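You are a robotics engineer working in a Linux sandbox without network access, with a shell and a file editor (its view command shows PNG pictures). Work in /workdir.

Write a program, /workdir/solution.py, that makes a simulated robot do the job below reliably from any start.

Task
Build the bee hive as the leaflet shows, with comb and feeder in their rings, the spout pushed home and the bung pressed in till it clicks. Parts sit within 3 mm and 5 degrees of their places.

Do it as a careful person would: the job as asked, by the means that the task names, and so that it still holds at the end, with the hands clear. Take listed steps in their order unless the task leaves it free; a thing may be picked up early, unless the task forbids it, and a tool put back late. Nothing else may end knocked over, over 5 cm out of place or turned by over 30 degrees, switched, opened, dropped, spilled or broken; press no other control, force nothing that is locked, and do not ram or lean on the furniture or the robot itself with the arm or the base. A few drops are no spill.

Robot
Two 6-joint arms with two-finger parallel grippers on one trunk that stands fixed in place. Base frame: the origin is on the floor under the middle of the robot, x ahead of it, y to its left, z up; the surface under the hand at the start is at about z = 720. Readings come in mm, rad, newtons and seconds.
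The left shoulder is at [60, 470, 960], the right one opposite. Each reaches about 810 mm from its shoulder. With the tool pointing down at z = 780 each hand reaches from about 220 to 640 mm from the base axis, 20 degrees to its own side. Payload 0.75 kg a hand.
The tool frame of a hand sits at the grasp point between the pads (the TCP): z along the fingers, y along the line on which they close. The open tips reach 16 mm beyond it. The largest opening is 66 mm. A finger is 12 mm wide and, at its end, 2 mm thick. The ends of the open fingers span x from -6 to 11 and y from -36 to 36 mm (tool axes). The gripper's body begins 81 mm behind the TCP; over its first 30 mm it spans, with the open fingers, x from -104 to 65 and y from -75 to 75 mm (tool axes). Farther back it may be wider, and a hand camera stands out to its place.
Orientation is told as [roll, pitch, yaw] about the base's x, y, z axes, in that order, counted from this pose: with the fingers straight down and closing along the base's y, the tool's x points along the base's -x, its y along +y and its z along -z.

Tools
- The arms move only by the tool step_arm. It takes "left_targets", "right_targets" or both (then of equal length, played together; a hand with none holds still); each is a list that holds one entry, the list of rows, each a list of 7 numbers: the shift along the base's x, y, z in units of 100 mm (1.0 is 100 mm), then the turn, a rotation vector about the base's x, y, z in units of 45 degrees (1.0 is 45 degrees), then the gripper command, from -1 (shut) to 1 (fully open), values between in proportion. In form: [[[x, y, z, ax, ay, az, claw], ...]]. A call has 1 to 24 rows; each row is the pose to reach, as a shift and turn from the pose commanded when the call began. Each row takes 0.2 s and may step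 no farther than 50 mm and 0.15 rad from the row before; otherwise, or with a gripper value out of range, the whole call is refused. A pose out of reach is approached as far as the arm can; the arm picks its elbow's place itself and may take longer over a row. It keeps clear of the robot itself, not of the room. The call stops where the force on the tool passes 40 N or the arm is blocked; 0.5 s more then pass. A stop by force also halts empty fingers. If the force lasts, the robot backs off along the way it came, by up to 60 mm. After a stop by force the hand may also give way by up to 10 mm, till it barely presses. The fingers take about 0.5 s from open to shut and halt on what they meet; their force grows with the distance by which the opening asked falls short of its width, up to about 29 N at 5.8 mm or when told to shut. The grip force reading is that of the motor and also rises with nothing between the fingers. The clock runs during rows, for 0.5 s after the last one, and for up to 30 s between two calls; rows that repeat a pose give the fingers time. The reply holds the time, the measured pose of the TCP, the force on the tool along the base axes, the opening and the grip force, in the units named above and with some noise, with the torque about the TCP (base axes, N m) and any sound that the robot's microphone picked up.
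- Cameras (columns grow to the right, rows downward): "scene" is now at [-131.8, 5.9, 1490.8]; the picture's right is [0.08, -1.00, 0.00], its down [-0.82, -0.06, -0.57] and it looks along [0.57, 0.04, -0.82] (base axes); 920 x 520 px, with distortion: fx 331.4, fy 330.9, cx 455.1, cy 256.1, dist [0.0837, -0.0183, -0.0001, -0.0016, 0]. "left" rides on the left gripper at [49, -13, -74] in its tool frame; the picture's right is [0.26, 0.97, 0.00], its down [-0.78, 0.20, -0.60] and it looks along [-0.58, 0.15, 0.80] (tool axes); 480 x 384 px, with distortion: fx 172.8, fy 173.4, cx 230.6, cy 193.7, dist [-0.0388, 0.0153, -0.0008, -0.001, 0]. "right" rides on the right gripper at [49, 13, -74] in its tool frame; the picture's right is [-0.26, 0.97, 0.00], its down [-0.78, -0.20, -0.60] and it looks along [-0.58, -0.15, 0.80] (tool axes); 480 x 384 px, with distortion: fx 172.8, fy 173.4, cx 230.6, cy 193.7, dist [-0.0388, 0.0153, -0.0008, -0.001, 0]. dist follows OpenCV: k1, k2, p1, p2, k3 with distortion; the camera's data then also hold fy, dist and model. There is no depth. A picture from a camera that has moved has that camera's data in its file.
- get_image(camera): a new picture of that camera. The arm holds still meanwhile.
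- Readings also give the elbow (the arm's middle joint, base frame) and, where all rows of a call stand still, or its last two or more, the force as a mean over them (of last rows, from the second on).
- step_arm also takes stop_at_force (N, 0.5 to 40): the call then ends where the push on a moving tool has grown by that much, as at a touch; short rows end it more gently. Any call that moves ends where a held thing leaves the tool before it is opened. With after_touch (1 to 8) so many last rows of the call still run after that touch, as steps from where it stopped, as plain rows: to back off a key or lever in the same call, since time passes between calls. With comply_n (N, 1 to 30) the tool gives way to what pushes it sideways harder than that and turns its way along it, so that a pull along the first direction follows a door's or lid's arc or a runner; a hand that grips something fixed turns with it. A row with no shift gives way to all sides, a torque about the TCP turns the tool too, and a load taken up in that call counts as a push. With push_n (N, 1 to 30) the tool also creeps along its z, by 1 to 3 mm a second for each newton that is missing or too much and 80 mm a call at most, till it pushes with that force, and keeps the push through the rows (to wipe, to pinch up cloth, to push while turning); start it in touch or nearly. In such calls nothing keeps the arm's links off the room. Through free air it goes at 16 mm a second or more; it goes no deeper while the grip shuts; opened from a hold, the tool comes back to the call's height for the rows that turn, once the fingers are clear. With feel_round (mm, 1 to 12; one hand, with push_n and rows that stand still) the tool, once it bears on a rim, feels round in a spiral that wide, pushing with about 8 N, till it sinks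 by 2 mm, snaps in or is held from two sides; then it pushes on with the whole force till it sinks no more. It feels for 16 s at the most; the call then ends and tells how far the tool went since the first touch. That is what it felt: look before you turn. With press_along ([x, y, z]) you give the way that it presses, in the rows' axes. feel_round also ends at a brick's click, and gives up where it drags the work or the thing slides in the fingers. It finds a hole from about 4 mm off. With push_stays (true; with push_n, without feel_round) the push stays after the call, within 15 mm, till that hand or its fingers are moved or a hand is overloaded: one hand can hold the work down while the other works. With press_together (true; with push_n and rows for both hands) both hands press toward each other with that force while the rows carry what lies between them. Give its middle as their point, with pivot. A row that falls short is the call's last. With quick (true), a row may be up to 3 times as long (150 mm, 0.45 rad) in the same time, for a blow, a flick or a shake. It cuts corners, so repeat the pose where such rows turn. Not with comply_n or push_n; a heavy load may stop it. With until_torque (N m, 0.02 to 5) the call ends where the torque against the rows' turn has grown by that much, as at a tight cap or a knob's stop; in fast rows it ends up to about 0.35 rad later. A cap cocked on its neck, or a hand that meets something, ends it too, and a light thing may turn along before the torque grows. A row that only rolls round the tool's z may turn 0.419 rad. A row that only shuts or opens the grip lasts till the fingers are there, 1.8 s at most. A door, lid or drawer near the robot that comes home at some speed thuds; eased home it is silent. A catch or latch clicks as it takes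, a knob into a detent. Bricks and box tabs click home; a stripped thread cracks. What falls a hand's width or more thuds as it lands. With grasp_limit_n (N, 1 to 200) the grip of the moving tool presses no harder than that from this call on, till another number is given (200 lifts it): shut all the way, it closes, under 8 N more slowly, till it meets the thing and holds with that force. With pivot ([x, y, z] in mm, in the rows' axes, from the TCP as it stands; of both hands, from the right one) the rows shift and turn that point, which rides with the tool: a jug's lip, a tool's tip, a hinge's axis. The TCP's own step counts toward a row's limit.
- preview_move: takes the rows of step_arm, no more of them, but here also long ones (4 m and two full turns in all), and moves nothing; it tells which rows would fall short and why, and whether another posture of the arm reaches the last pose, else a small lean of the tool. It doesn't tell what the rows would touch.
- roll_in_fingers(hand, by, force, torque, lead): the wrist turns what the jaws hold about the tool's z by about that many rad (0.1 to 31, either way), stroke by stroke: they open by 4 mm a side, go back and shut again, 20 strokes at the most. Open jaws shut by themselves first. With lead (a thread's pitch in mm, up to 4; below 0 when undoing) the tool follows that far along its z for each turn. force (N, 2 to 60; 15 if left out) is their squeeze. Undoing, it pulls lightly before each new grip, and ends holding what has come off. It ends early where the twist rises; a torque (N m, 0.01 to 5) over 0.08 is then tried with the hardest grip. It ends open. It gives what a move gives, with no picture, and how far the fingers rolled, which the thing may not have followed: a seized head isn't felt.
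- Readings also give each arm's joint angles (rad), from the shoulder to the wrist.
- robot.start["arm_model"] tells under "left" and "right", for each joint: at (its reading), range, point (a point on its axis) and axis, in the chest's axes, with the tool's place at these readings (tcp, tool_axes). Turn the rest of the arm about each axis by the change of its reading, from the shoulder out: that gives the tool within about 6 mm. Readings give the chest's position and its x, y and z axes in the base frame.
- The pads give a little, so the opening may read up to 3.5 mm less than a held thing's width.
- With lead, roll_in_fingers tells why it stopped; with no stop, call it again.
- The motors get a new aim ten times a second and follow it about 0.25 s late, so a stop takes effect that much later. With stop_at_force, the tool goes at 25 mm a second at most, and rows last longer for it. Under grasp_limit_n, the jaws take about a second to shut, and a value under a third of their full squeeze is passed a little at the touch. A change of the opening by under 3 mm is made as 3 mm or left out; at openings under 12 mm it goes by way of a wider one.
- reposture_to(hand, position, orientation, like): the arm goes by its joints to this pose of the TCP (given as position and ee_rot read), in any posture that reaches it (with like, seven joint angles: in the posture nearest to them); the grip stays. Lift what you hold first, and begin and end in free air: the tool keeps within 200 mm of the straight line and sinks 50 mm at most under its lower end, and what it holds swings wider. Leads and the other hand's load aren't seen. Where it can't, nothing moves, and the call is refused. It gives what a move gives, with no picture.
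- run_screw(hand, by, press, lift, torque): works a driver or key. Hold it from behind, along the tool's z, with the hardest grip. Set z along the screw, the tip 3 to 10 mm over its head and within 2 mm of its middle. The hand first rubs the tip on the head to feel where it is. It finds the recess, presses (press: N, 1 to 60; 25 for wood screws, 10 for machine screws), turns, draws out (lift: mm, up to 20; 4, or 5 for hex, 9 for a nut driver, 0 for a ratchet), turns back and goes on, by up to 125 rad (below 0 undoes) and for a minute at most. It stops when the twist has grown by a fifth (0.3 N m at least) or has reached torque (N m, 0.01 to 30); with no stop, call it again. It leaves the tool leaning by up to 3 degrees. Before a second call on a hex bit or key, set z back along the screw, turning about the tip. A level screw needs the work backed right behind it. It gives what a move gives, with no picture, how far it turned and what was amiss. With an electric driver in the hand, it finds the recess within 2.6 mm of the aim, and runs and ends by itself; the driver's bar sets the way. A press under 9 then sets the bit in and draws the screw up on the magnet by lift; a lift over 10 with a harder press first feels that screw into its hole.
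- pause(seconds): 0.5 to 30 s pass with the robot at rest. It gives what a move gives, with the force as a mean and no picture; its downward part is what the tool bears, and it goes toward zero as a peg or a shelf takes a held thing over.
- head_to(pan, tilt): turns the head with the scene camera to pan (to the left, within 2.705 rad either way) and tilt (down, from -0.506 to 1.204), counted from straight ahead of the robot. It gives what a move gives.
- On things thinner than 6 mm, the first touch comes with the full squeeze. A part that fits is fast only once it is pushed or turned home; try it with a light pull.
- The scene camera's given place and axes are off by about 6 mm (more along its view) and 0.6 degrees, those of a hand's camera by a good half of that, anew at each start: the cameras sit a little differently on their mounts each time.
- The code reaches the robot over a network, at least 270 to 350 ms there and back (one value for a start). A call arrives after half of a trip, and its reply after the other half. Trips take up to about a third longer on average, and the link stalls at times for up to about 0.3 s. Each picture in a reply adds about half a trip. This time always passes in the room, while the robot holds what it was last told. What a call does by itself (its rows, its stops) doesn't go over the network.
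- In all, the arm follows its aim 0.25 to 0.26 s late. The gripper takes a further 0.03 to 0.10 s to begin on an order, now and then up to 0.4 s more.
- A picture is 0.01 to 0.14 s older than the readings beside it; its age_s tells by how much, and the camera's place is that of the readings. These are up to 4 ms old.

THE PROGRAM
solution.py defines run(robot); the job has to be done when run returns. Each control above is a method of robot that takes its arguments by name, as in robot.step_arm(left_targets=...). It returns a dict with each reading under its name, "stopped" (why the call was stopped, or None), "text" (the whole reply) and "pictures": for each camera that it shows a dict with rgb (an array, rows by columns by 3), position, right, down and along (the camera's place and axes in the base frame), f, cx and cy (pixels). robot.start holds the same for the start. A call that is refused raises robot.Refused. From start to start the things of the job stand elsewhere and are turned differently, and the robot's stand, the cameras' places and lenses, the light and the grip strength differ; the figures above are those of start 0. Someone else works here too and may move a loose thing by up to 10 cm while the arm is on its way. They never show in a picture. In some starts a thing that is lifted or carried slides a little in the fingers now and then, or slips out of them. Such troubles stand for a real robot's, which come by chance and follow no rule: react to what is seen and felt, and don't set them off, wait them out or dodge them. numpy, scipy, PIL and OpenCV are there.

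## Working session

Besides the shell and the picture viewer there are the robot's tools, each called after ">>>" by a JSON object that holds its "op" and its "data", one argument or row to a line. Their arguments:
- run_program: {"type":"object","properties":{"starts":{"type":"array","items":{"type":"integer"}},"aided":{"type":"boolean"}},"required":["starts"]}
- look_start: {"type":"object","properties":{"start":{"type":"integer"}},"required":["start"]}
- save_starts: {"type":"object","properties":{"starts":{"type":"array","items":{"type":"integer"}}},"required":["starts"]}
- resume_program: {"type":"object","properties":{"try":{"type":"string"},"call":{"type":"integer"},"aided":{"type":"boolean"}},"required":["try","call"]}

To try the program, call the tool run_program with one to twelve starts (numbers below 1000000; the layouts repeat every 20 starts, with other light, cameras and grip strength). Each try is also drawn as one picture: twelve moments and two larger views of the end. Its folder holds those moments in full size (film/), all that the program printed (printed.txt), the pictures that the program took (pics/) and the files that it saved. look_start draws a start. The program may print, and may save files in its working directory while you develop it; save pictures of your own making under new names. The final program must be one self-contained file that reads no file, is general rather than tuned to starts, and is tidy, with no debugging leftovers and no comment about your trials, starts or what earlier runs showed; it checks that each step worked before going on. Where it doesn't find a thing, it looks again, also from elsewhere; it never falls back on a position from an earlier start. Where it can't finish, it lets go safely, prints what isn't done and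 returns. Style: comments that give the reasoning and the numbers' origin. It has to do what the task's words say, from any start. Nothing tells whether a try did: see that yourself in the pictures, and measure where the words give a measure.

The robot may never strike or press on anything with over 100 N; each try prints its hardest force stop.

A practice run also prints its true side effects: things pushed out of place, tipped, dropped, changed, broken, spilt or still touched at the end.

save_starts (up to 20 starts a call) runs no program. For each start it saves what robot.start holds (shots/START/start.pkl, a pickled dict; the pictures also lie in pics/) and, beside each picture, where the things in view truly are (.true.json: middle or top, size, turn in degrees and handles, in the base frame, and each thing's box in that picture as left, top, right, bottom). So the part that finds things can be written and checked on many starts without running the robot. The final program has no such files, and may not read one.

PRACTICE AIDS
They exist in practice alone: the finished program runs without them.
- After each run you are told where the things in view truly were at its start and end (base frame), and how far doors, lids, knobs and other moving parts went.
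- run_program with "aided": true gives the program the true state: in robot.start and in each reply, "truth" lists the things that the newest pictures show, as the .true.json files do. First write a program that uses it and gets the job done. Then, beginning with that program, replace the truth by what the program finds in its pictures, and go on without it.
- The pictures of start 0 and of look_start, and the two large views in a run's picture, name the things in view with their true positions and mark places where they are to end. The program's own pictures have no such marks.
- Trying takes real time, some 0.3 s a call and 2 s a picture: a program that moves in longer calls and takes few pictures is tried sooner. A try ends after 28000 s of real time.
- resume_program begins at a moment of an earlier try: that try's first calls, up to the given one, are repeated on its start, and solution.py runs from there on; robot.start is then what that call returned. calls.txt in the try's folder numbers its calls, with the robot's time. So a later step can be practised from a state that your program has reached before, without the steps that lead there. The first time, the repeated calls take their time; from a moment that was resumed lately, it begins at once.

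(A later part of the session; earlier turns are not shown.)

```bash
cd /workdir/dev; for i in $(seq 56); do pgrep -f "bash mock.sh$" >/dev/null || break; sleep 10; done; cat o1 o2 | cut -c1-60
```

```text
0 cpu 29 sim 554 calls 200 pics 116 fee:l0 flo:l10 com:l0 bl
1 cpu 33 sim 568 calls 209 pics 120 bun:r0 flo:r20 com:l20 b
2 cpu 26 sim 498 calls 185 pics 112 flo:r10 com:l20 blu:l0 s
3 cpu 29 sim 536 calls 197 pics 116 bun:r0 flo:r20 com:l10 b
4 cpu 32 sim 544 calls 206 pics 120 fee:r0 bun:r0 flo:r0 com
5 cpu 27 sim 526 calls 186 pics 113 flo:l10 com:l10 blu:l0 s
6 cpu 28 sim 529 calls 197 pics 116 bun:r0 flo:r20 com:l20 b
7 cpu 28 sim 526 calls 191 pics 114 flo:r20 flo:r10 com:l20 
8 cpu 35 sim 568 calls 209 pics 120 bun:r0 flo:r10 com:l30 b
9 cpu 27 sim 563 calls 205 pics 118 fee:r0 flo:l40 flo:r10 c
10 cpu 30 sim 558 calls 206 pics 118 fee:r0 flo:r20 flo:r10 
11 cpu 24 sim 526 calls 195 pics 116 fee:r0 flo:r30 com:l20 
12 cpu 24 sim 541 calls 199 pics 116 fee:r0 flo:r30 com:l40 
13 cpu 28 sim 534 calls 196 pics 116 bun:r0 flo:r0 com:l40 b
14 cpu 34 sim 590 calls 217 pics 124 fee:l0 bun:l10 flo:l30 
15 cpu 27 sim 526 calls 194 pics 116 bun:r0 flo:r10 com:l20 
16 cpu 29 sim 536 calls 194 pics 115 flo:l20 com:l0 blu:l0 s
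17 cpu 29 sim 529 calls 196 pics 116 bun:r0 flo:r10 com:l30 
18 cpu 27 sim 542 calls 195 pics 112 flo:r0 com:l40 blu:l40 
19 cpu 29 sim 585 calls 218 pics 122 fee:r0 bun:r30 flo:r30 
```

```bash
cd /workdir/dev; grep -c -i "setback\|not done\|Traceback" o1 o2; cmp ../solution.py final_044.py && echo final_044 in place
```

```text
o1:0
o2:0
final_044 in place
```

>>> {"op": "run_program", "data": {
  "starts": [467,468,469,470,471,472,473,474,475,476,477,478]
}}

```text
start 467: the program ran to its end; ended at 858 s after 396 calls; force stops 0; side effects: none; picture: runs/064_start467/film.png
truly, at the start (base frame, mm): hive floor middle [507.0, -42.0, 738.0], turned 29.0 degrees; wax comb middle [603.0, 289.0, 744.0], turned 19.0 degrees; blue brood frame middle [395.0, 275.0, 763.0], turned -60.0 degrees; entrance spout middle [414.0, 150.0, 739.0], turned -87.0 degrees; green riser frame middle [576.0, 153.0, 756.0], turned -87.0 degrees; yellow honey frame middle [570.0, -235.0, 753.0], turned -90.0 degrees; yellow honey frame middle [412.0, -395.0, 753.0], turned -90.0 degrees; orange feeder middle [345.0, -194.0, 742.0], turned 92.0 degrees; hive lid middle [570.0, -395.0, 744.0], turned -90.0 degrees; cork bung middle [310.0, -392.0, 734.0], turned -150.0 degrees; brood board middle [497.0, 230.0, 735.0], turned -87.0 degrees; honey board middle [495.0, -315.0, 735.0], turned -90.0 degrees
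truly, at the end (base frame, mm): hive floor middle [411.0, -28.0, 738.0], turned -145.0 degrees; blue brood frame middle [420.0, -41.0, 781.0], turned -145.0 degrees; entrance spout middle [380.0, 15.0, 768.0], turned -145.0 degrees; green riser frame middle [420.0, -40.0, 834.0], turned -145.0 degrees; yellow honey frame middle [420.0, -40.0, 916.0], turned 35.0 degrees; yellow honey frame middle [420.0, -40.0, 876.0], turned 35.0 degrees; hive lid middle [419.0, -41.0, 947.0], turned 35.0 degrees; cork bung middle [419.0, -41.0, 949.0], turned 11.0 degrees; corn mill crank middle [510.0, -729.0, 905.0], turned to -0.0 degrees (shut 0.0, open 360.0); honey board middle [495.0, -315.0, 735.0], turned -90.0 degrees
truly, parts that move: corn mill crank turns from 0 (shut) to 360 (open) degrees: -0 at the start, -0 to -0 on the way, -0 at the end
Setback: the right arm stopped in row 11 (right hand): the held thing left the tool; the commanded pose is now the measured one
The hive is built.

start 468: the program ran to its end; ended at 1038 s after 454 calls; force stops 0; side effects: none; picture: runs/064_start468/film.png
truly, at the start (base frame, mm): hive floor middle [511.0, -92.0, 738.0], turned 154.0 degrees; wax comb middle [570.0, 260.0, 744.0], turned -120.0 degrees; blue brood frame middle [396.0, 309.0, 763.0], turned 171.0 degrees; entrance spout middle [390.0, 149.0, 739.0], turned -99.0 degrees; green riser frame middle [553.0, 141.0, 756.0], turned 161.0 degrees; yellow honey frame middle [571.0, -332.0, 753.0], turned -88.0 degrees; yellow honey frame middle [419.0, -498.0, 753.0], turned -88.0 degrees; orange feeder middle [677.0, -165.0, 734.0], turned 82.0 degrees; hive lid middle [586.0, -553.0, 744.0], turned 3.0 degrees; cork bung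 middle [329.0, -109.0, 734.0], turned -179.0 degrees; honey board middle [499.0, -415.0, 735.0], turned -88.0 degrees; brood board middle [488.0, 211.0, 735.0], turned -99.0 degrees
truly, at the end (base frame, mm): hive floor middle [426.0, -85.0, 738.0], turned -145.0 degrees; blue brood frame middle [435.0, -98.0, 781.0], turned -146.0 degrees; entrance spout middle [396.0, -41.0, 768.0], turned -146.0 degrees; green riser frame middle [435.0, -98.0, 834.0], turned -146.0 degrees; yellow honey frame middle [434.0, -98.0, 916.0], turned 34.0 degrees; yellow honey frame middle [434.0, -98.0, 876.0], turned 34.0 degrees; hive lid middle [434.0, -98.0, 947.0], turned 34.0 degrees; cork bung middle [434.0, -98.0, 949.0], turned 124.0 degrees; corn mill crank middle [510.0, -779.0, 905.0], turned to -0.0 degrees (shut 0.0, open 360.0); honey board middle [499.0, -415.0, 735.0], turned -88.0 degrees
truly, parts that move: corn mill crank turns from 0 (shut) to 360 (open) degrees: -0 at the start, -0 to -0 on the way, -0 at the end; mailer left inner wall turns from 90 (shut) to 0 (open) degrees: 0 at the start, 0 to 0 on the way, 0 at the end; mailer right inner wall turns from 90 (shut) to 0 (open) degrees: 0 at the start, 0 to 0 on the way, 0 at the end
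Setback: the left arm stopped in row 7 (left hand): the held thing left the tool; the commanded pose is now the measured one
The hive is built.

start 469: the program ran to its end; ended at 831 s after 381 calls; force stops 0; side effects: none; picture: runs/064_start469/film.png
truly, at the start (base frame, mm): hive floor middle [552.0, -5.0, 738.0], turned -58.0 degrees; wax comb middle [597.0, 346.0, 744.0], turned -91.0 degrees; blue brood frame middle [425.0, 335.0, 763.0], turned -69.0 degrees; entrance spout middle [433.0, 192.0, 739.0], turned -91.0 degrees; green riser frame middle [595.0, 186.0, 756.0], turned -91.0 degrees; yellow honey frame middle [581.0, -223.0, 753.0], turned -93.0 degrees; yellow honey frame middle [381.0, -393.0, 753.0], turned -159.0 degrees; orange feeder middle [347.0, -87.0, 734.0], turned 172.0 degrees; hive lid middle [563.0, -396.0, 744.0], turned 84.0 degrees; cork bung middle [491.0, -156.0, 742.0], turned 168.0 degrees; honey board middle [502.0, -299.0, 735.0], turned -93.0 degrees
truly, at the end (base frame, mm): hive floor middle [424.0, -8.0, 738.0], turned -148.0 degrees; blue brood frame middle [433.0, -21.0, 781.0], turned -148.0 degrees; entrance spout middle [396.0, 37.0, 768.0], turned -148.0 degrees; green riser frame middle [433.0, -21.0, 834.0], turned -148.0 degrees; yellow honey frame middle [435.0, -21.0, 916.0], turned -148.0 degrees; yellow honey frame middle [434.0, -21.0, 876.0], turned 32.0 degrees; hive lid middle [435.0, -22.0, 947.0], turned -148.0 degrees; cork bung middle [435.0, -22.0, 949.0], turned -94.0 degrees; corn mill crank middle [510.0, -729.0, 905.0], turned to -0.0 degrees (shut 0.0, open 360.0)
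truly, parts that move: corn mill crank turns from 0 (shut) to 360 (open) degrees: -0 at the start, -0 to -0 on the way, -0 at the end
The hive is built.

start 470: the program ran to its end; ended at 898 s after 409 calls; force stops 0; side effects: none; picture: runs/064_start470/film.png
truly, at the start (base frame, mm): hive floor middle [489.0, -2.0, 738.0], turned 86.0 degrees; wax comb middle [579.0, 328.0, 744.0], turned 156.0 degrees; blue brood frame middle [411.0, 319.0, 763.0], turned 11.0 degrees; entrance spout middle [400.0, 193.0, 739.0], turned -90.0 degrees; green riser frame middle [523.0, 153.0, 756.0], turned -180.0 degrees; yellow honey frame middle [565.0, -234.0, 753.0], turned -88.0 degrees; yellow honey frame middle [379.0, -440.0, 753.0], turned 86.0 degrees; orange feeder middle [326.0, -67.0, 734.0], turned -73.0 degrees; hive lid middle [570.0, -394.0, 744.0], turned -88.0 degrees; cork bung middle [382.0, -187.0, 742.0], turned 116.0 degrees; brood board middle [487.0, 269.0, 735.0], turned -90.0 degrees; honey board middle [492.0, -316.0, 735.0], turned -88.0 degrees
truly, at the end (base frame, mm): hive floor middle [400.0, -12.0, 738.0], turned -146.0 degrees; blue brood frame middle [408.0, -24.0, 781.0], turned -146.0 degrees; entrance spout middle [370.0, 33.0, 768.0], turned -146.0 degrees; green riser frame middle [409.0, -24.0, 834.0], turned -146.0 degrees; yellow honey frame middle [409.0, -23.0, 916.0], turned 34.0 degrees; yellow honey frame middle [409.0, -23.0, 876.0], turned -146.0 degrees; hive lid middle [410.0, -23.0, 947.0], turned 34.0 degrees; cork bung middle [410.0, -23.0, 949.0], turned 75.0 degrees; corn mill crank middle [510.0, -729.0, 905.0], turned to -0.0 degrees (shut 0.0, open 360.0); honey board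 middle [492.0, -316.0, 735.0], turned -88.0 degrees
truly, parts that move: corn mill crank turns from 0 (shut) to 360 (open) degrees: -0 at the start, -0 to -0 on the way, -0 at the end
The hive is built.

start 471: the program ran to its end; ended at 882 s after 406 calls; force stops 0; side effects: none; picture: runs/064_start471/film.png
truly, at the start (base frame, mm): hive floor middle [549.0, -8.0, 738.0], turned 87.0 degrees; wax comb middle [592.0, 303.0, 744.0], turned 57.0 degrees; blue brood frame middle [536.0, 427.0, 761.0], turned -85.0 degrees; entrance spout middle [422.0, 162.0, 739.0], turned -85.0 degrees; green riser frame middle [584.0, 171.0, 756.0], turned -85.0 degrees; yellow honey frame middle [506.0, -248.0, 753.0], turned 179.0 degrees; yellow honey frame middle [413.0, -403.0, 753.0], turned -88.0 degrees; orange feeder middle [417.0, -86.0, 734.0], turned 120.0 degrees; hive lid middle [572.0, -489.0, 742.0], turned -10.0 degrees; cork bung middle [636.0, -129.0, 734.0], turned 94.0 degrees; brood board middle [502.0, 244.0, 735.0], turned -85.0 degrees; honey board middle [494.0, -320.0, 735.0], turned -88.0 degrees
truly, at the end (base frame, mm): hive floor middle [414.0, -38.0, 738.0], turned -150.0 degrees; blue brood frame middle [421.0, -51.0, 781.0], turned -150.0 degrees; entrance spout middle [387.0, 8.0, 768.0], turned -150.0 degrees; green riser frame middle [422.0, -50.0, 834.0], turned -150.0 degrees; yellow honey frame middle [422.0, -50.0, 876.0], turned -150.0 degrees; yellow honey frame middle [423.0, -51.0, 916.0], turned 30.0 degrees; hive lid middle [422.0, -50.0, 947.0], turned 30.0 degrees; cork bung middle [423.0, -50.0, 949.0], turned 112.0 degrees; corn mill crank middle [510.0, -729.0, 905.0], turned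 to -0.0 degrees (shut 0.0, open 360.0)
truly, parts that move: corn mill crank turns from 0 (shut) to 360 (open) degrees: -0 at the start, -0 to -0 on the way, -0 at the end
Setback: the feeder is not where it was
Setback: the right arm stopped in row 24 (right hand): the held thing left the tool; the commanded pose is now the measured one
The hive is built.

start 472: the program ran to its end; ended at 877 s after 409 calls; force stops 0; side effects: none; picture: runs/064_start472/film.png
truly, at the start (base frame, mm): hive floor middle [553.0, -52.0, 738.0], turned -80.0 degrees; wax comb middle [628.0, 258.0, 744.0], turned 99.0 degrees; blue brood frame middle [412.0, 363.0, 762.0], turned 93.0 degrees; entrance spout middle [425.0, 120.0, 739.0], turned -91.0 degrees; green riser frame middle [587.0, 113.0, 756.0], turned -91.0 degrees; yellow honey frame middle [402.0, -293.0, 753.0], turned 161.0 degrees; yellow honey frame middle [398.0, -559.0, 753.0], turned 87.0 degrees; orange feeder middle [366.0, -121.0, 734.0], turned 28.0 degrees; hive lid middle [563.0, -482.0, 744.0], turned -90.0 degrees; cork bung middle [565.0, -191.0, 734.0], turned -162.0 degrees; honey board middle [487.0, -403.0, 735.0], turned -90.0 degrees; brood board middle [513.0, 194.0, 735.0], turned -91.0 degrees
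truly, at the end (base frame, mm): hive floor middle [410.0, -94.0, 738.0], turned -146.0 degrees; blue brood frame middle [418.0, -107.0, 781.0], turned -146.0 degrees; entrance spout middle [380.0, -50.0, 768.0], turned -147.0 degrees; green riser frame middle [418.0, -107.0, 834.0], turned -146.0 degrees; yellow honey frame middle [418.0, -108.0, 876.0], turned -146.0 degrees; yellow honey frame middle [419.0, -108.0, 916.0], turned -146.0 degrees; hive lid middle [419.0, -108.0, 947.0], turned 35.0 degrees; cork bung middle [419.0, -108.0, 949.0], turned -160.0 degrees; honey board middle [487.0, -403.0, 735.0], turned -90.0 degrees; corn mill crank middle [510.0, -779.0, 905.0], turned to -0.0 degrees (shut 0.0, open 360.0)
truly, parts that move: corn mill crank turns from 0 (shut) to 360 (open) degrees: -0 at the start, -0 to -0 on the way, -0 at the end
The hive is built.

start 473: the program ran to its end; ended at 816 s after 367 calls; force stops 0; side effects: none; picture: runs/064_start473/film.png
truly, at the start (base frame, mm): hive floor middle [413.0, -176.0, 738.0], turned 90.0 degrees; wax comb middle [523.0, 247.0, 744.0], turned -92.0 degrees; blue brood frame middle [341.0, 245.0, 763.0], turned -70.0 degrees; entrance spout middle [364.0, 49.0, 739.0], turned -88.0 degrees; green riser frame middle [526.0, 50.0, 756.0], turned -88.0 degrees; yellow honey frame middle [494.0, -349.0, 753.0], turned -84.0 degrees; yellow honey frame middle [351.0, -580.0, 753.0], turned 119.0 degrees; orange feeder middle [389.0, -382.0, 742.0], turned -119.0 degrees; hive lid middle [511.0, -508.0, 744.0], turned -84.0 degrees; cork bung middle [297.0, -143.0, 734.0], turned 76.0 degrees; honey board middle [428.0, -436.0, 735.0], turned -84.0 degrees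; brood board middle [449.0, 127.0, 735.0], turned -88.0 degrees
truly, at the end (base frame, mm): hive floor middle [354.0, -137.0, 738.0], turned -149.0 degrees; blue brood frame middle [362.0, -150.0, 781.0], turned -149.0 degrees; entrance spout middle [327.0, -91.0, 767.0], turned -149.0 degrees; green riser frame middle [363.0, -151.0, 834.0], turned -149.0 degrees; yellow honey frame middle [363.0, -150.0, 916.0], turned 31.0 degrees; yellow honey frame middle [363.0, -150.0, 876.0], turned -149.0 degrees; hive lid middle [362.0, -149.0, 947.0], turned 31.0 degrees; cork bung middle [362.0, -149.0, 949.0], turned 75.0 degrees; honey board middle [428.0, -436.0, 735.0], turned -84.0 degrees; corn mill crank middle [460.0, -829.0, 905.0], turned to -0.0 degrees (shut 0.0, open 360.0)
truly, parts that move: corn mill crank turns from 0 (shut) to 360 (open) degrees: -0 at the start, -0 to -0 on the way, -0 at the end
The hive is built.

start 474: the program ran to its end; ended at 891 s after 402 calls; force stops 0; side effects: none; picture: runs/064_start474/film.png
truly, at the start (base frame, mm): hive floor middle [511.0, 11.0, 738.0], turned 142.0 degrees; wax comb middle [615.0, 410.0, 744.0], turned -91.0 degrees; blue brood frame middle [491.0, 430.0, 763.0], turned 74.0 degrees; entrance spout middle [450.0, 258.0, 739.0], turned -91.0 degrees; green riser frame middle [605.0, 220.0, 756.0], turned 85.0 degrees; yellow honey frame middle [492.0, -217.0, 753.0], turned -36.0 degrees; yellow honey frame middle [431.0, -408.0, 753.0], turned -139.0 degrees; orange feeder middle [373.0, 30.0, 734.0], turned 90.0 degrees; hive lid middle [625.0, -426.0, 743.0], turned 11.0 degrees; cork bung middle [374.0, 86.0, 734.0], turned 54.0 degrees; brood board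 middle [539.0, 332.0, 735.0], turned -91.0 degrees
truly, at the end (base frame, mm): hive floor middle [444.0, 45.0, 738.0], turned -145.0 degrees; blue brood frame middle [453.0, 32.0, 781.0], turned -145.0 degrees; entrance spout middle [414.0, 88.0, 768.0], turned -145.0 degrees; green riser frame middle [452.0, 32.0, 834.0], turned 35.0 degrees; yellow honey frame middle [452.0, 32.0, 916.0], turned 35.0 degrees; yellow honey frame middle [452.0, 32.0, 876.0], turned 35.0 degrees; hive lid middle [452.0, 32.0, 947.0], turned 35.0 degrees; cork bung middle [452.0, 32.0, 949.0], turned 34.0 degrees; corn mill crank middle [560.0, -679.0, 905.0], turned to -0.0 degrees (shut 0.0, open 360.0)
truly, parts that move: corn mill crank turns from 0 (shut) to 360 (open) degrees: -0 at the start, -0 to -0 on the way, -0 at the end
The hive is built.

start 475: the program ran to its end; ended at 965 s after 427 calls; force stops 0; side effects: none; picture: runs/064_start475/film.png
truly, at the start (base frame, mm): hive floor middle [487.0, -39.0, 738.0], turned 60.0 degrees; wax comb middle [596.0, 345.0, 744.0], turned 102.0 degrees; blue brood frame middle [377.0, 354.0, 763.0], turned 82.0 degrees; entrance spout middle [413.0, 171.0, 739.0], turned -95.0 degrees; green riser frame middle [534.0, 182.0, 756.0], turned -71.0 degrees; yellow honey frame middle [569.0, -243.0, 753.0], turned -91.0 degrees; yellow honey frame middle [370.0, -353.0, 753.0], turned -20.0 degrees; orange feeder middle [368.0, -225.0, 742.0], turned 84.0 degrees; hive lid middle [566.0, -403.0, 744.0], turned -91.0 degrees; cork bung middle [343.0, -134.0, 734.0], turned -167.0 degrees; honey board middle [493.0, -322.0, 735.0], turned -91.0 degrees; brood board middle [505.0, 239.0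, 735.0], turned -95.0 degrees
truly, at the end (base frame, mm): hive floor middle [417.0, -31.0, 738.0], turned -152.0 degrees; blue brood frame middle [424.0, -44.0, 781.0], turned -152.0 degrees; entrance spout middle [392.0, 17.0, 768.0], turned -152.0 degrees; green riser frame middle [424.0, -43.0, 834.0], turned -152.0 degrees; yellow honey frame middle [424.0, -43.0, 876.0], turned 27.0 degrees; yellow honey frame middle [423.0, -43.0, 916.0], turned 27.0 degrees; hive lid middle [424.0, -43.0, 947.0], turned 27.0 degrees; cork bung middle [424.0, -43.0, 949.0], turned 66.0 degrees; corn mill crank middle [510.0, -729.0, 905.0], turned to -0.0 degrees (shut 0.0, open 360.0); honey board middle [493.0, -322.0, 735.0], turned -91.0 degrees
truly, parts that move: corn mill crank turns from 0 (shut) to 360 (open) degrees: -0 at the start, -0 to -0 on the way, -0 at the end
Setback: the left arm stopped in row 7 (left hand): the held thing left the tool; the commanded pose is now the measured one
Setback: the right arm stopped in row 8 (right hand): the held thing left the tool; the commanded pose is now the measured one
The hive is built.

start 476: the program ran to its end; ended at 884 s after 406 calls; force stops 0; side effects: none; picture: runs/064_start476/film.png
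truly, at the start (base frame, mm): hive floor middle [542.0, 76.0, 738.0], turned -97.0 degrees; wax comb middle [585.0, 377.0, 744.0], turned 110.0 degrees; blue brood frame middle [463.0, 426.0, 763.0], turned 6.0 degrees; entrance spout middle [382.0, 264.0, 739.0], turned -95.0 degrees; green riser frame middle [497.0, 267.0, 756.0], turned 84.0 degrees; yellow honey frame middle [563.0, -100.0, 753.0], turned 157.0 degrees; yellow honey frame middle [390.0, -316.0, 753.0], turned -94.0 degrees; orange feeder middle [415.0, -164.0, 742.0], turned 168.0 degrees; hive lid middle [589.0, -348.0, 742.0], turned -168.0 degrees; cork bung middle [306.0, -128.0, 734.0], turned -55.0 degrees; brood board middle [475.0, 331.0, 735.0], turned -95.0 degrees; honey board middle [505.0, -175.0, 735.0], turned -92.0 degrees
truly, at the end (base frame, mm): hive floor middle [409.0, 85.0, 738.0], turned -138.0 degrees; blue brood frame middle [420.0, 74.0, 781.0], turned -137.0 degrees; entrance spout middle [373.0, 124.0, 768.0], turned -137.0 degrees; green riser frame middle [420.0, 74.0, 834.0], turned 43.0 degrees; yellow honey frame middle [420.0, 74.0, 876.0], turned -137.0 degrees; yellow honey frame middle [421.0, 74.0, 916.0], turned -137.0 degrees; hive lid middle [421.0, 74.0, 947.0], turned 43.0 degrees; cork bung middle [421.0, 74.0, 949.0], turned -16.0 degrees; corn mill crank middle [510.0, -629.0, 905.0], turned to -0.0 degrees (shut 0.0, open 360.0); brood board middle [475.0, 331.0, 735.0], turned -95.0 degrees
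truly, parts that move: corn mill crank turns from 0 (shut) to 360 (open) degrees: -0 at the start, -0 to -0 on the way, -0 at the end
Setback: no clear way for the right arm
The hive is built.

start 477: the program ran to its end; ended at 882 s after 412 calls; force stops 0; side effects: none; picture: runs/064_start477/film.png
truly, at the start (base frame, mm): hive floor middle [507.0, -79.0, 738.0], turned 89.0 degrees; wax comb middle [579.0, 233.0, 744.0], turned -5.0 degrees; blue brood frame middle [472.0, 339.0, 763.0], turned 2.0 degrees; entrance spout middle [387.0, 139.0, 739.0], turned -97.0 degrees; green riser frame middle [494.0, 92.0, 756.0], turned -103.0 degrees; yellow honey frame middle [566.0, -299.0, 753.0], turned -90.0 degrees; yellow honey frame middle [386.0, -448.0, 753.0], turned -38.0 degrees; orange feeder middle [646.0, -158.0, 734.0], turned 102.0 degrees; hive lid middle [567.0, -459.0, 744.0], turned -90.0 degrees; cork bung middle [447.0, -191.0, 734.0], turned 49.0 degrees; brood board middle [483.0, 204.0, 735.0], turned -97.0 degrees; honey board middle [491.0, -379.0, 735.0], turned -90.0 degrees
truly, at the end (base frame, mm): hive floor middle [396.0, -79.0, 738.0], turned -147.0 degrees; blue brood frame middle [404.0, -92.0, 781.0], turned -147.0 degrees; entrance spout middle [367.0, -34.0, 768.0], turned -147.0 degrees; green riser frame middle [404.0, -92.0, 834.0], turned -147.0 degrees; yellow honey frame middle [403.0, -93.0, 916.0], turned 33.0 degrees; yellow honey frame middle [403.0, -93.0, 876.0], turned 33.0 degrees; hive lid middle [404.0, -93.0, 947.0], turned 33.0 degrees; cork bung middle [404.0, -93.0, 949.0], turned 52.0 degrees; corn mill crank middle [510.0, -779.0, 905.0], turned to -0.0 degrees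 (shut 0.0, open 360.0); honey board middle [491.0, -379.0, 735.0], turned -90.0 degrees
truly, parts that move: corn mill crank turns from 0 (shut) to 360 (open) degrees: -0 at the start, -0 to -0 on the way, -0 at the end
Setback: the right arm stopped in row 6 (right hand): the held thing left the tool; the commanded pose is now the measured one
Setback: the right arm stopped in row 6 (right hand): the held thing left the tool; the commanded pose is now the measured one
The hive is built.

start 478: the program ran to its end; ended at 831 s after 377 calls; force stops 0; side effects: none; picture: runs/064_start478/film.png
truly, at the start (base frame, mm): hive floor middle [420.0, -157.0, 738.0], turned 106.0 degrees; wax comb middle [540.0, 239.0, 744.0], turned 83.0 degrees; blue brood frame middle [408.0, 266.0, 763.0], turned 56.0 degrees; entrance spout middle [341.0, 70.0, 739.0], turned -99.0 degrees; green riser frame middle [475.0, 32.0, 756.0], turned -1.0 degrees; yellow honey frame middle [507.0, -368.0, 753.0], turned -91.0 degrees; yellow honey frame middle [348.0, -591.0, 753.0], turned -164.0 degrees; orange feeder middle [296.0, -336.0, 742.0], turned -108.0 degrees; hive lid middle [504.0, -528.0, 744.0], turned -91.0 degrees; cork bung middle [581.0, -207.0, 734.0], turned -175.0 degrees; brood board middle [439.0, 130.0, 735.0], turned -99.0 degrees; honey board middle [430.0, -447.0, 735.0], turned -91.0 degrees
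truly, at the end (base frame, mm): hive floor middle [348.0, -141.0, 738.0], turned -154.0 degrees; blue brood frame middle [354.0, -155.0, 781.0], turned -154.0 degrees; entrance spout middle [324.0, -94.0, 768.0], turned -154.0 degrees; green riser frame middle [354.0, -155.0, 834.0], turned -154.0 degrees; yellow honey frame middle [354.0, -154.0, 916.0], turned 26.0 degrees; yellow honey frame middle [354.0, -154.0, 876.0], turned -154.0 degrees; hive lid middle [354.0, -153.0, 947.0], turned 27.0 degrees; cork bung middle [354.0, -153.0, 949.0], turned -134.0 degrees; honey board middle [430.0, -447.0, 735.0], turned -91.0 degrees; corn mill crank middle [460.0, -829.0, 905.0], turned to -0.0 degrees (shut 0.0, open 360.0)
truly, parts that move: corn mill crank turns from 0 (shut) to 360 (open) degrees: -0 at the start, -0 to -0 on the way, -0 at the end
The hive is built.
```

```bash
cd /workdir/dev; python3 m1.py 064 comb; cp v.png v_comb.png; python3 m1.py 064 feeder; cp v.png v_feeder.png
```

```text
(no output)
```

View /workdir/dev/v_comb.png

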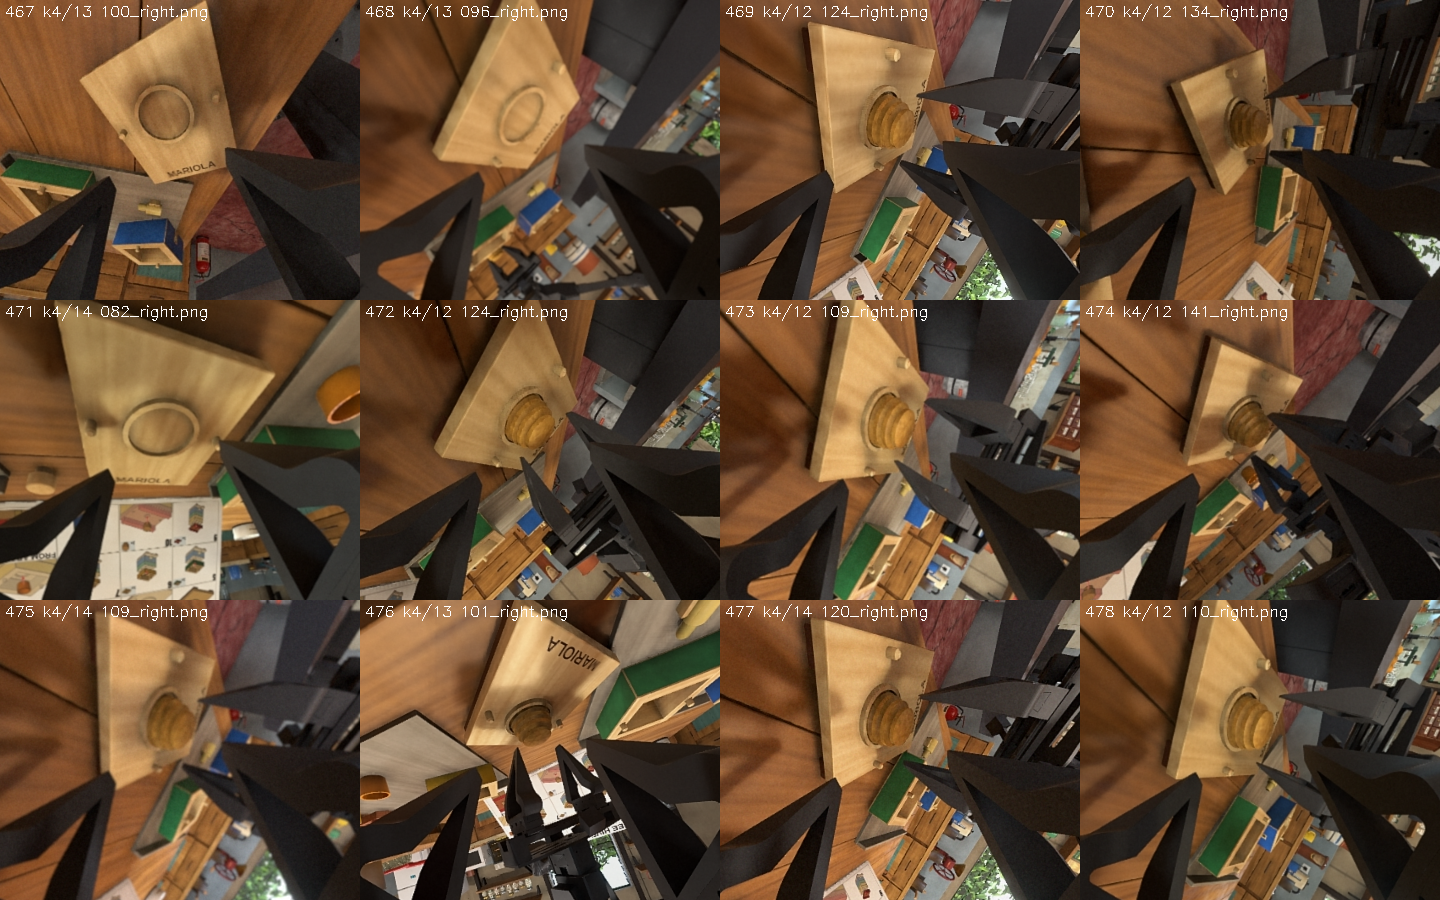

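View /workdir/dev/v_feeder.png

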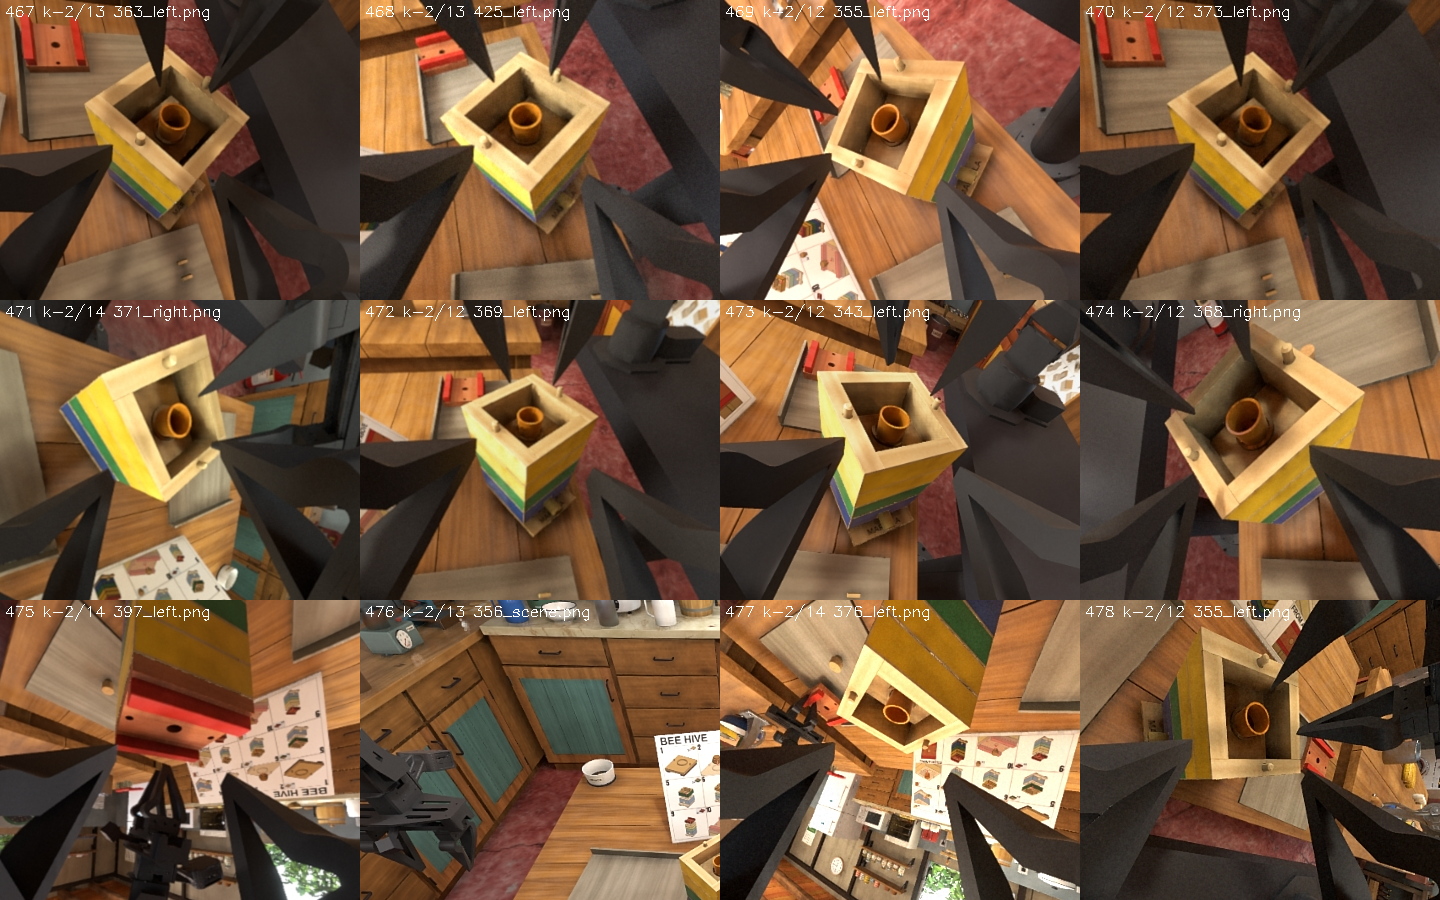

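```bash
cd /workdir/dev; python3 m1.py 064 comb 467=5 468=5 471=6; cp v.png v_comb.png; python3 m1.py 064 feeder 475=-3 476=-3 477=-3; python3 - <<'EOF'
import cv2,numpy as np
a=cv2.imread('v_comb.png'); b=cv2.imread('v.png')
t=lambda im,i: im[i//4*300:i//4*300+300,i%4*360:i%4*360+360]
cv2.imwrite('v.png',np.vstack([np.hstack([t(a,0),t(a,1),t(a,4)]),np.hstack([t(b,8),t(b,9),t(b,10)])]))
EOF
cat > m14.py <<'EOF'
from m12 import *
tops={467:((420,-40),35,-2),468:((434,-98),34,-2),469:((435,-21),-148,-2),470:((409,-23),34,-2),471:((423,-51),30,-2),472:((419,-108),-146,-2),473:((363,-150),31,-2),474:((452,32),35,-2),475:((423,-43),27,-3),476:((421,74),-137,-3),477:((403,-93),33,-3),478:((354,-154),26,-2)}
for st,(c,yaw,k) in tops.items():
    d=f'/workdir/runs/064_start{st}'; fs=sorted(glob.glob(d+'/pics/*.png')); num=lambda f:int(os.path.basename(f)[:3])
    n=[num(f) for f in fs if 'scene' in f][k]
    measure(d,[f for f in fs if num(f)<n][-2:],c,yaw)
EOF
python3 m14.py
```

```text
467 middle off [0.3 1.  0.3] tilt 0.2 ['362_right 0.47/0.68', '363_left 0.48/0.58']
468 middle off [0.2 0.4 0.3] tilt 1.1 ['424_right 0.41/0.45', '425_left 0.39/0.46']
469 middle off [ 0.9 -0.8  0.4] tilt 0.4 ['353_right 0.51/0.79', '355_left 0.46/0.62']
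470 middle off [1.4 0.7 0.5] tilt 0.5 ['372_right 0.48/0.73', '373_left 0.46/0.48']
471 middle off [-1.1 -0.2  0.5] tilt 0.6 ['370_left 0.54/0.74', '371_right 0.46/0.46']
472 middle off [0.4 0.7 0.2] tilt 1.4 ['368_right 0.45/0.72', '369_left 0.38/0.44']
473 middle off [-0.3  1.5  0.4] tilt 0.3 ['342_right 0.48/0.63', '343_left 0.45/0.67']
474 middle off [-0.3 -0.6  0.2] tilt 0.1 ['367_left 0.46/0.59', '368_right 0.42/0.64']
475 middle off [0.3 0.1 0.4] tilt 1.7 ['368_right 0.36/0.36', '369_left 0.46/0.50']
476 middle off [0.1 0.1 0.8] tilt 3.7 ['351_right 0.46/0.80', '352_left 0.39/0.38']
477 middle off [ 0.3 -3.  -1.7] tilt 1.4 ['354_right 0.29/0.00', '356_left 0.62/0.63']
478 middle off [-0.2  0.5  0.5] tilt 0.1 ['354_right 0.45/0.75', '355_left 0.50/0.80']
```

View /workdir/dev/v.png

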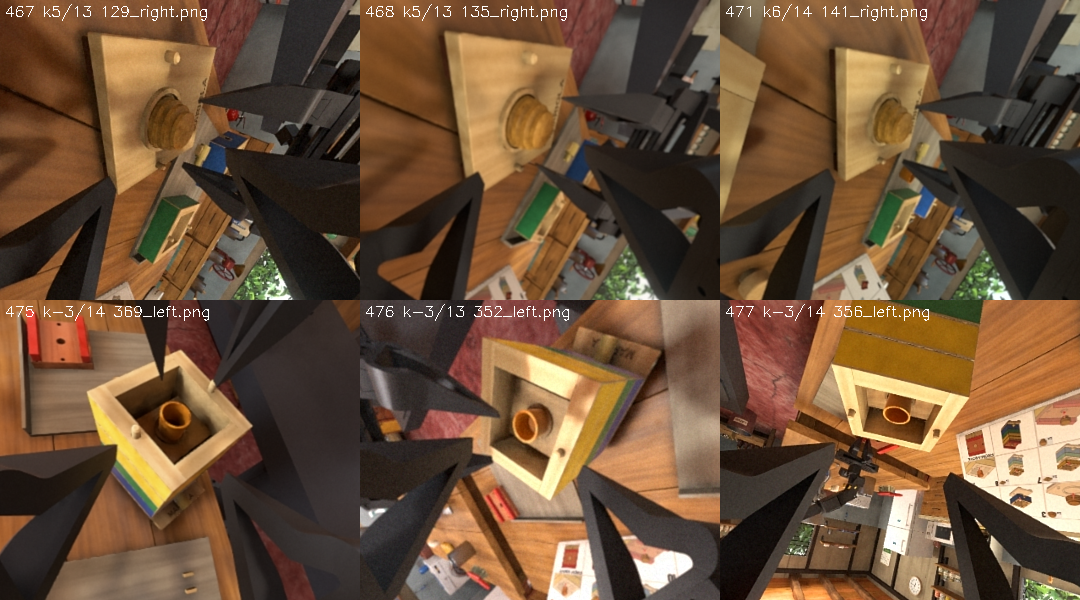

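```bash
cd /workdir/dev; cat > m15.py <<'EOF'
from m12 import *
d='/workdir/runs/064_start477'; fs=sorted(glob.glob(d+'/pics/*.png')); num=lambda f:int(os.path.basename(f)[:3])
sc=[num(f) for f in fs if 'scene' in f]; print(sc)
measure(d,[f for f in fs if num(f)<sc[-4]][-2:],(403,-93),33)
late=[f for f in fs if sc[-4]-4<num(f)<sc[-1]]
ims=[]
for f in late:
    im=cv2.imread(f); im=cv2.resize(im,(320,int(320*im.shape[0]/im.shape[1]))) if 'scene' not in f else cv2.resize(im[150:450,280:660],(320,256))
    cv2.putText(im,os.path.basename(f),(4,16),0,.5,(255,255,255),2); ims.append(im)
montage(ims,6)
EOF
python3 m15.py
```

```text
[0, 7, 43, 62, 93, 124, 160, 231, 256, 281, 309, 347, 364, 384, 413]
477 middle off [0.6 0.7 0.3] tilt 0.3 ['343_right 0.53/0.77', '344_left 0.44/0.71']
```

View /workdir/dev/v.png

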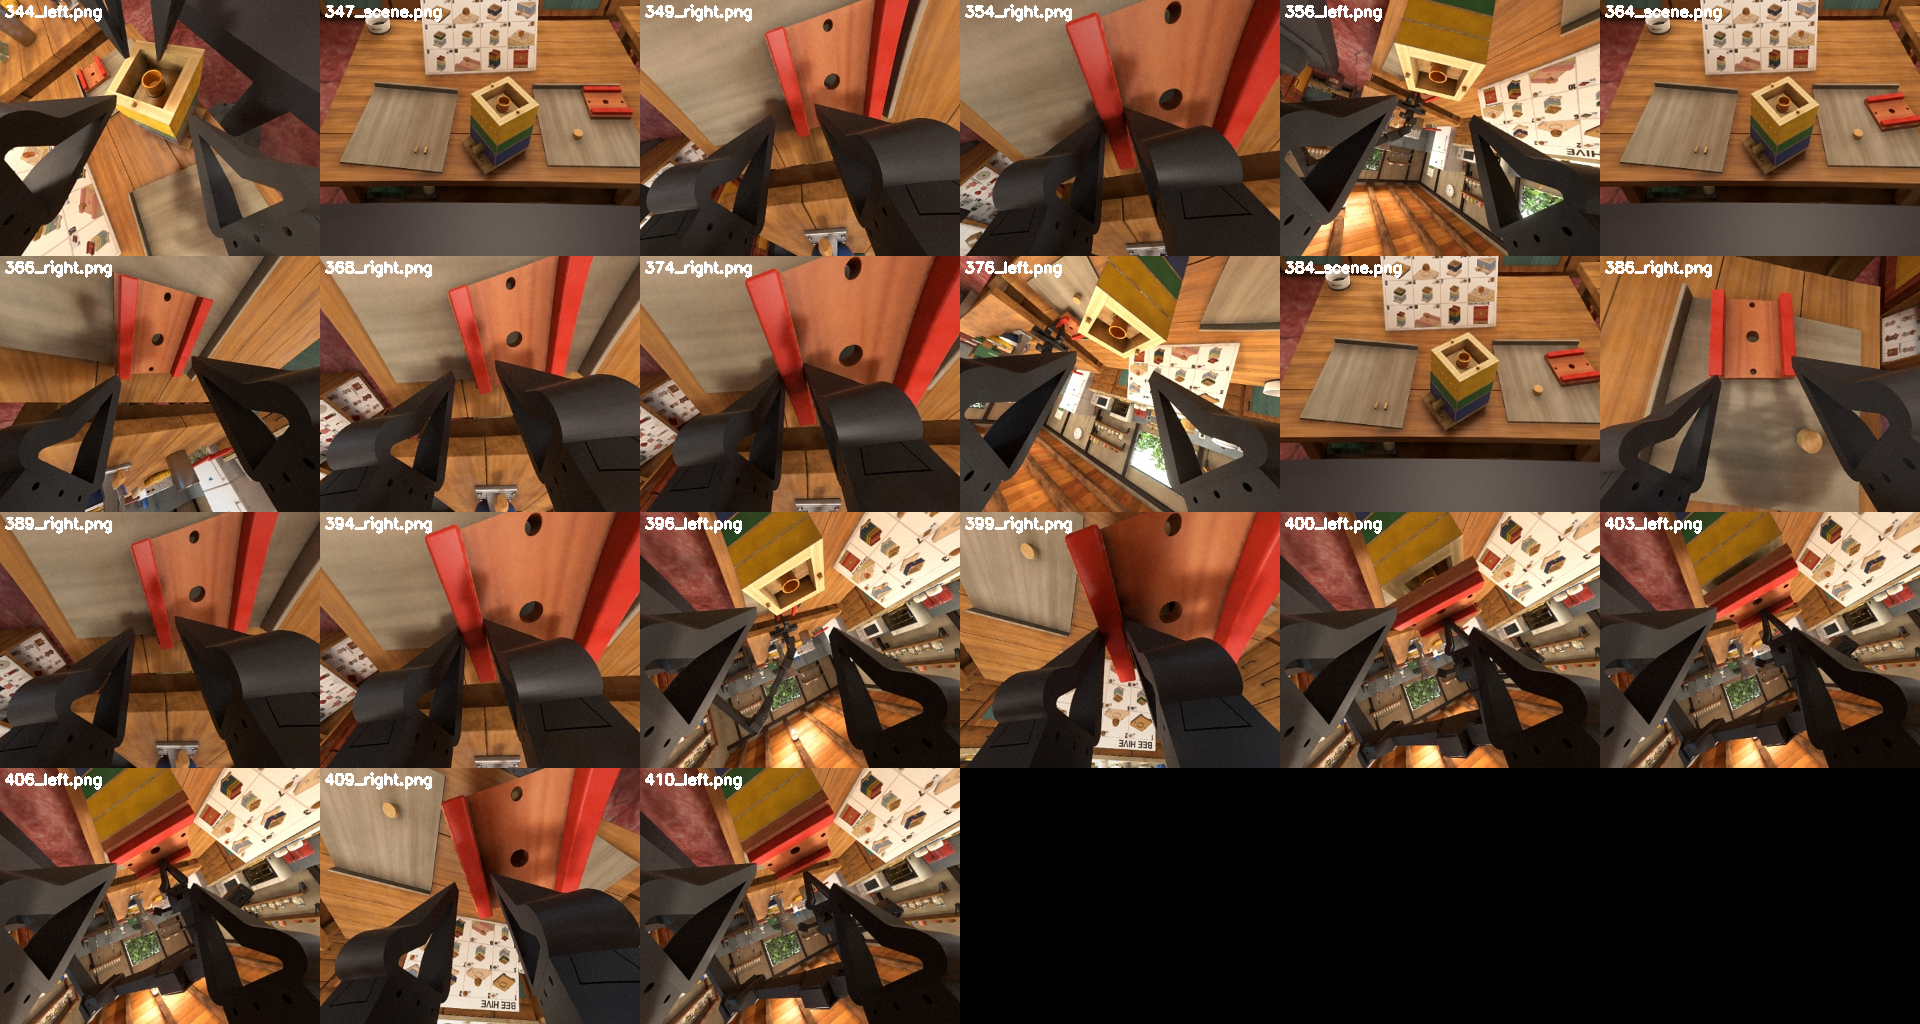

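```bash
cd /workdir; grep -n -i -E "open\(|pickle|truth|debug|TODO|trial|earlier run|start [0-9]|print\(" solution.py; sed -n 1,30p solution.py; python3 -m pyflakes solution.py 2>&1 | head
```

```text
874:    def footprint(self, name):
906:        foot = self.footprint(name)[:3, 3]
922:            F, J = self.footprint(name), self.locate(name)[1]
1749:                    askew = shape.round and not world.aloft(name) and world.footprint(name)[2, 2] < np.cos(15 * DEG)
2560:            F = world.footprint(name)
2627:                print(f'Setback: {setback}')
2640:                print(f'Setback: {setback}')
2650:    print('Not done: ' + ', '.join(map(first, steps)) if steps else 'The hive is built.')
"""Builds the bee hive of the leaflet with two soft arms and three cameras.

The arms' readings are off by millimetres and degrees, while the pegs and holes
leave about a millimetre. So the program keeps one running estimate (a Kalman
filter) of the arms' errors, the cameras' mounts and every part's pose, and
feeds it by fitting the parts' known edges to the pictures. One hand carries a
part while the other hand's camera watches the joint from the side.

Lengths are in mm. A pose is a 4 x 4 matrix, a twist is (shift, rotation vector).
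"""
import collections
import contextlib
import copy
import functools
import itertools

import cv2
import numpy as np
from numpy.lib.stride_tricks import sliding_window_view

DEG = np.pi / 180
X, Y, Z = np.eye(3)
TABLE_Z = 720.0
SIDES = ('left', 'right')


class Setback(Exception):
    """A step went wrong in a way that another attempt may mend."""
python3.13: No module named pyflakes
```

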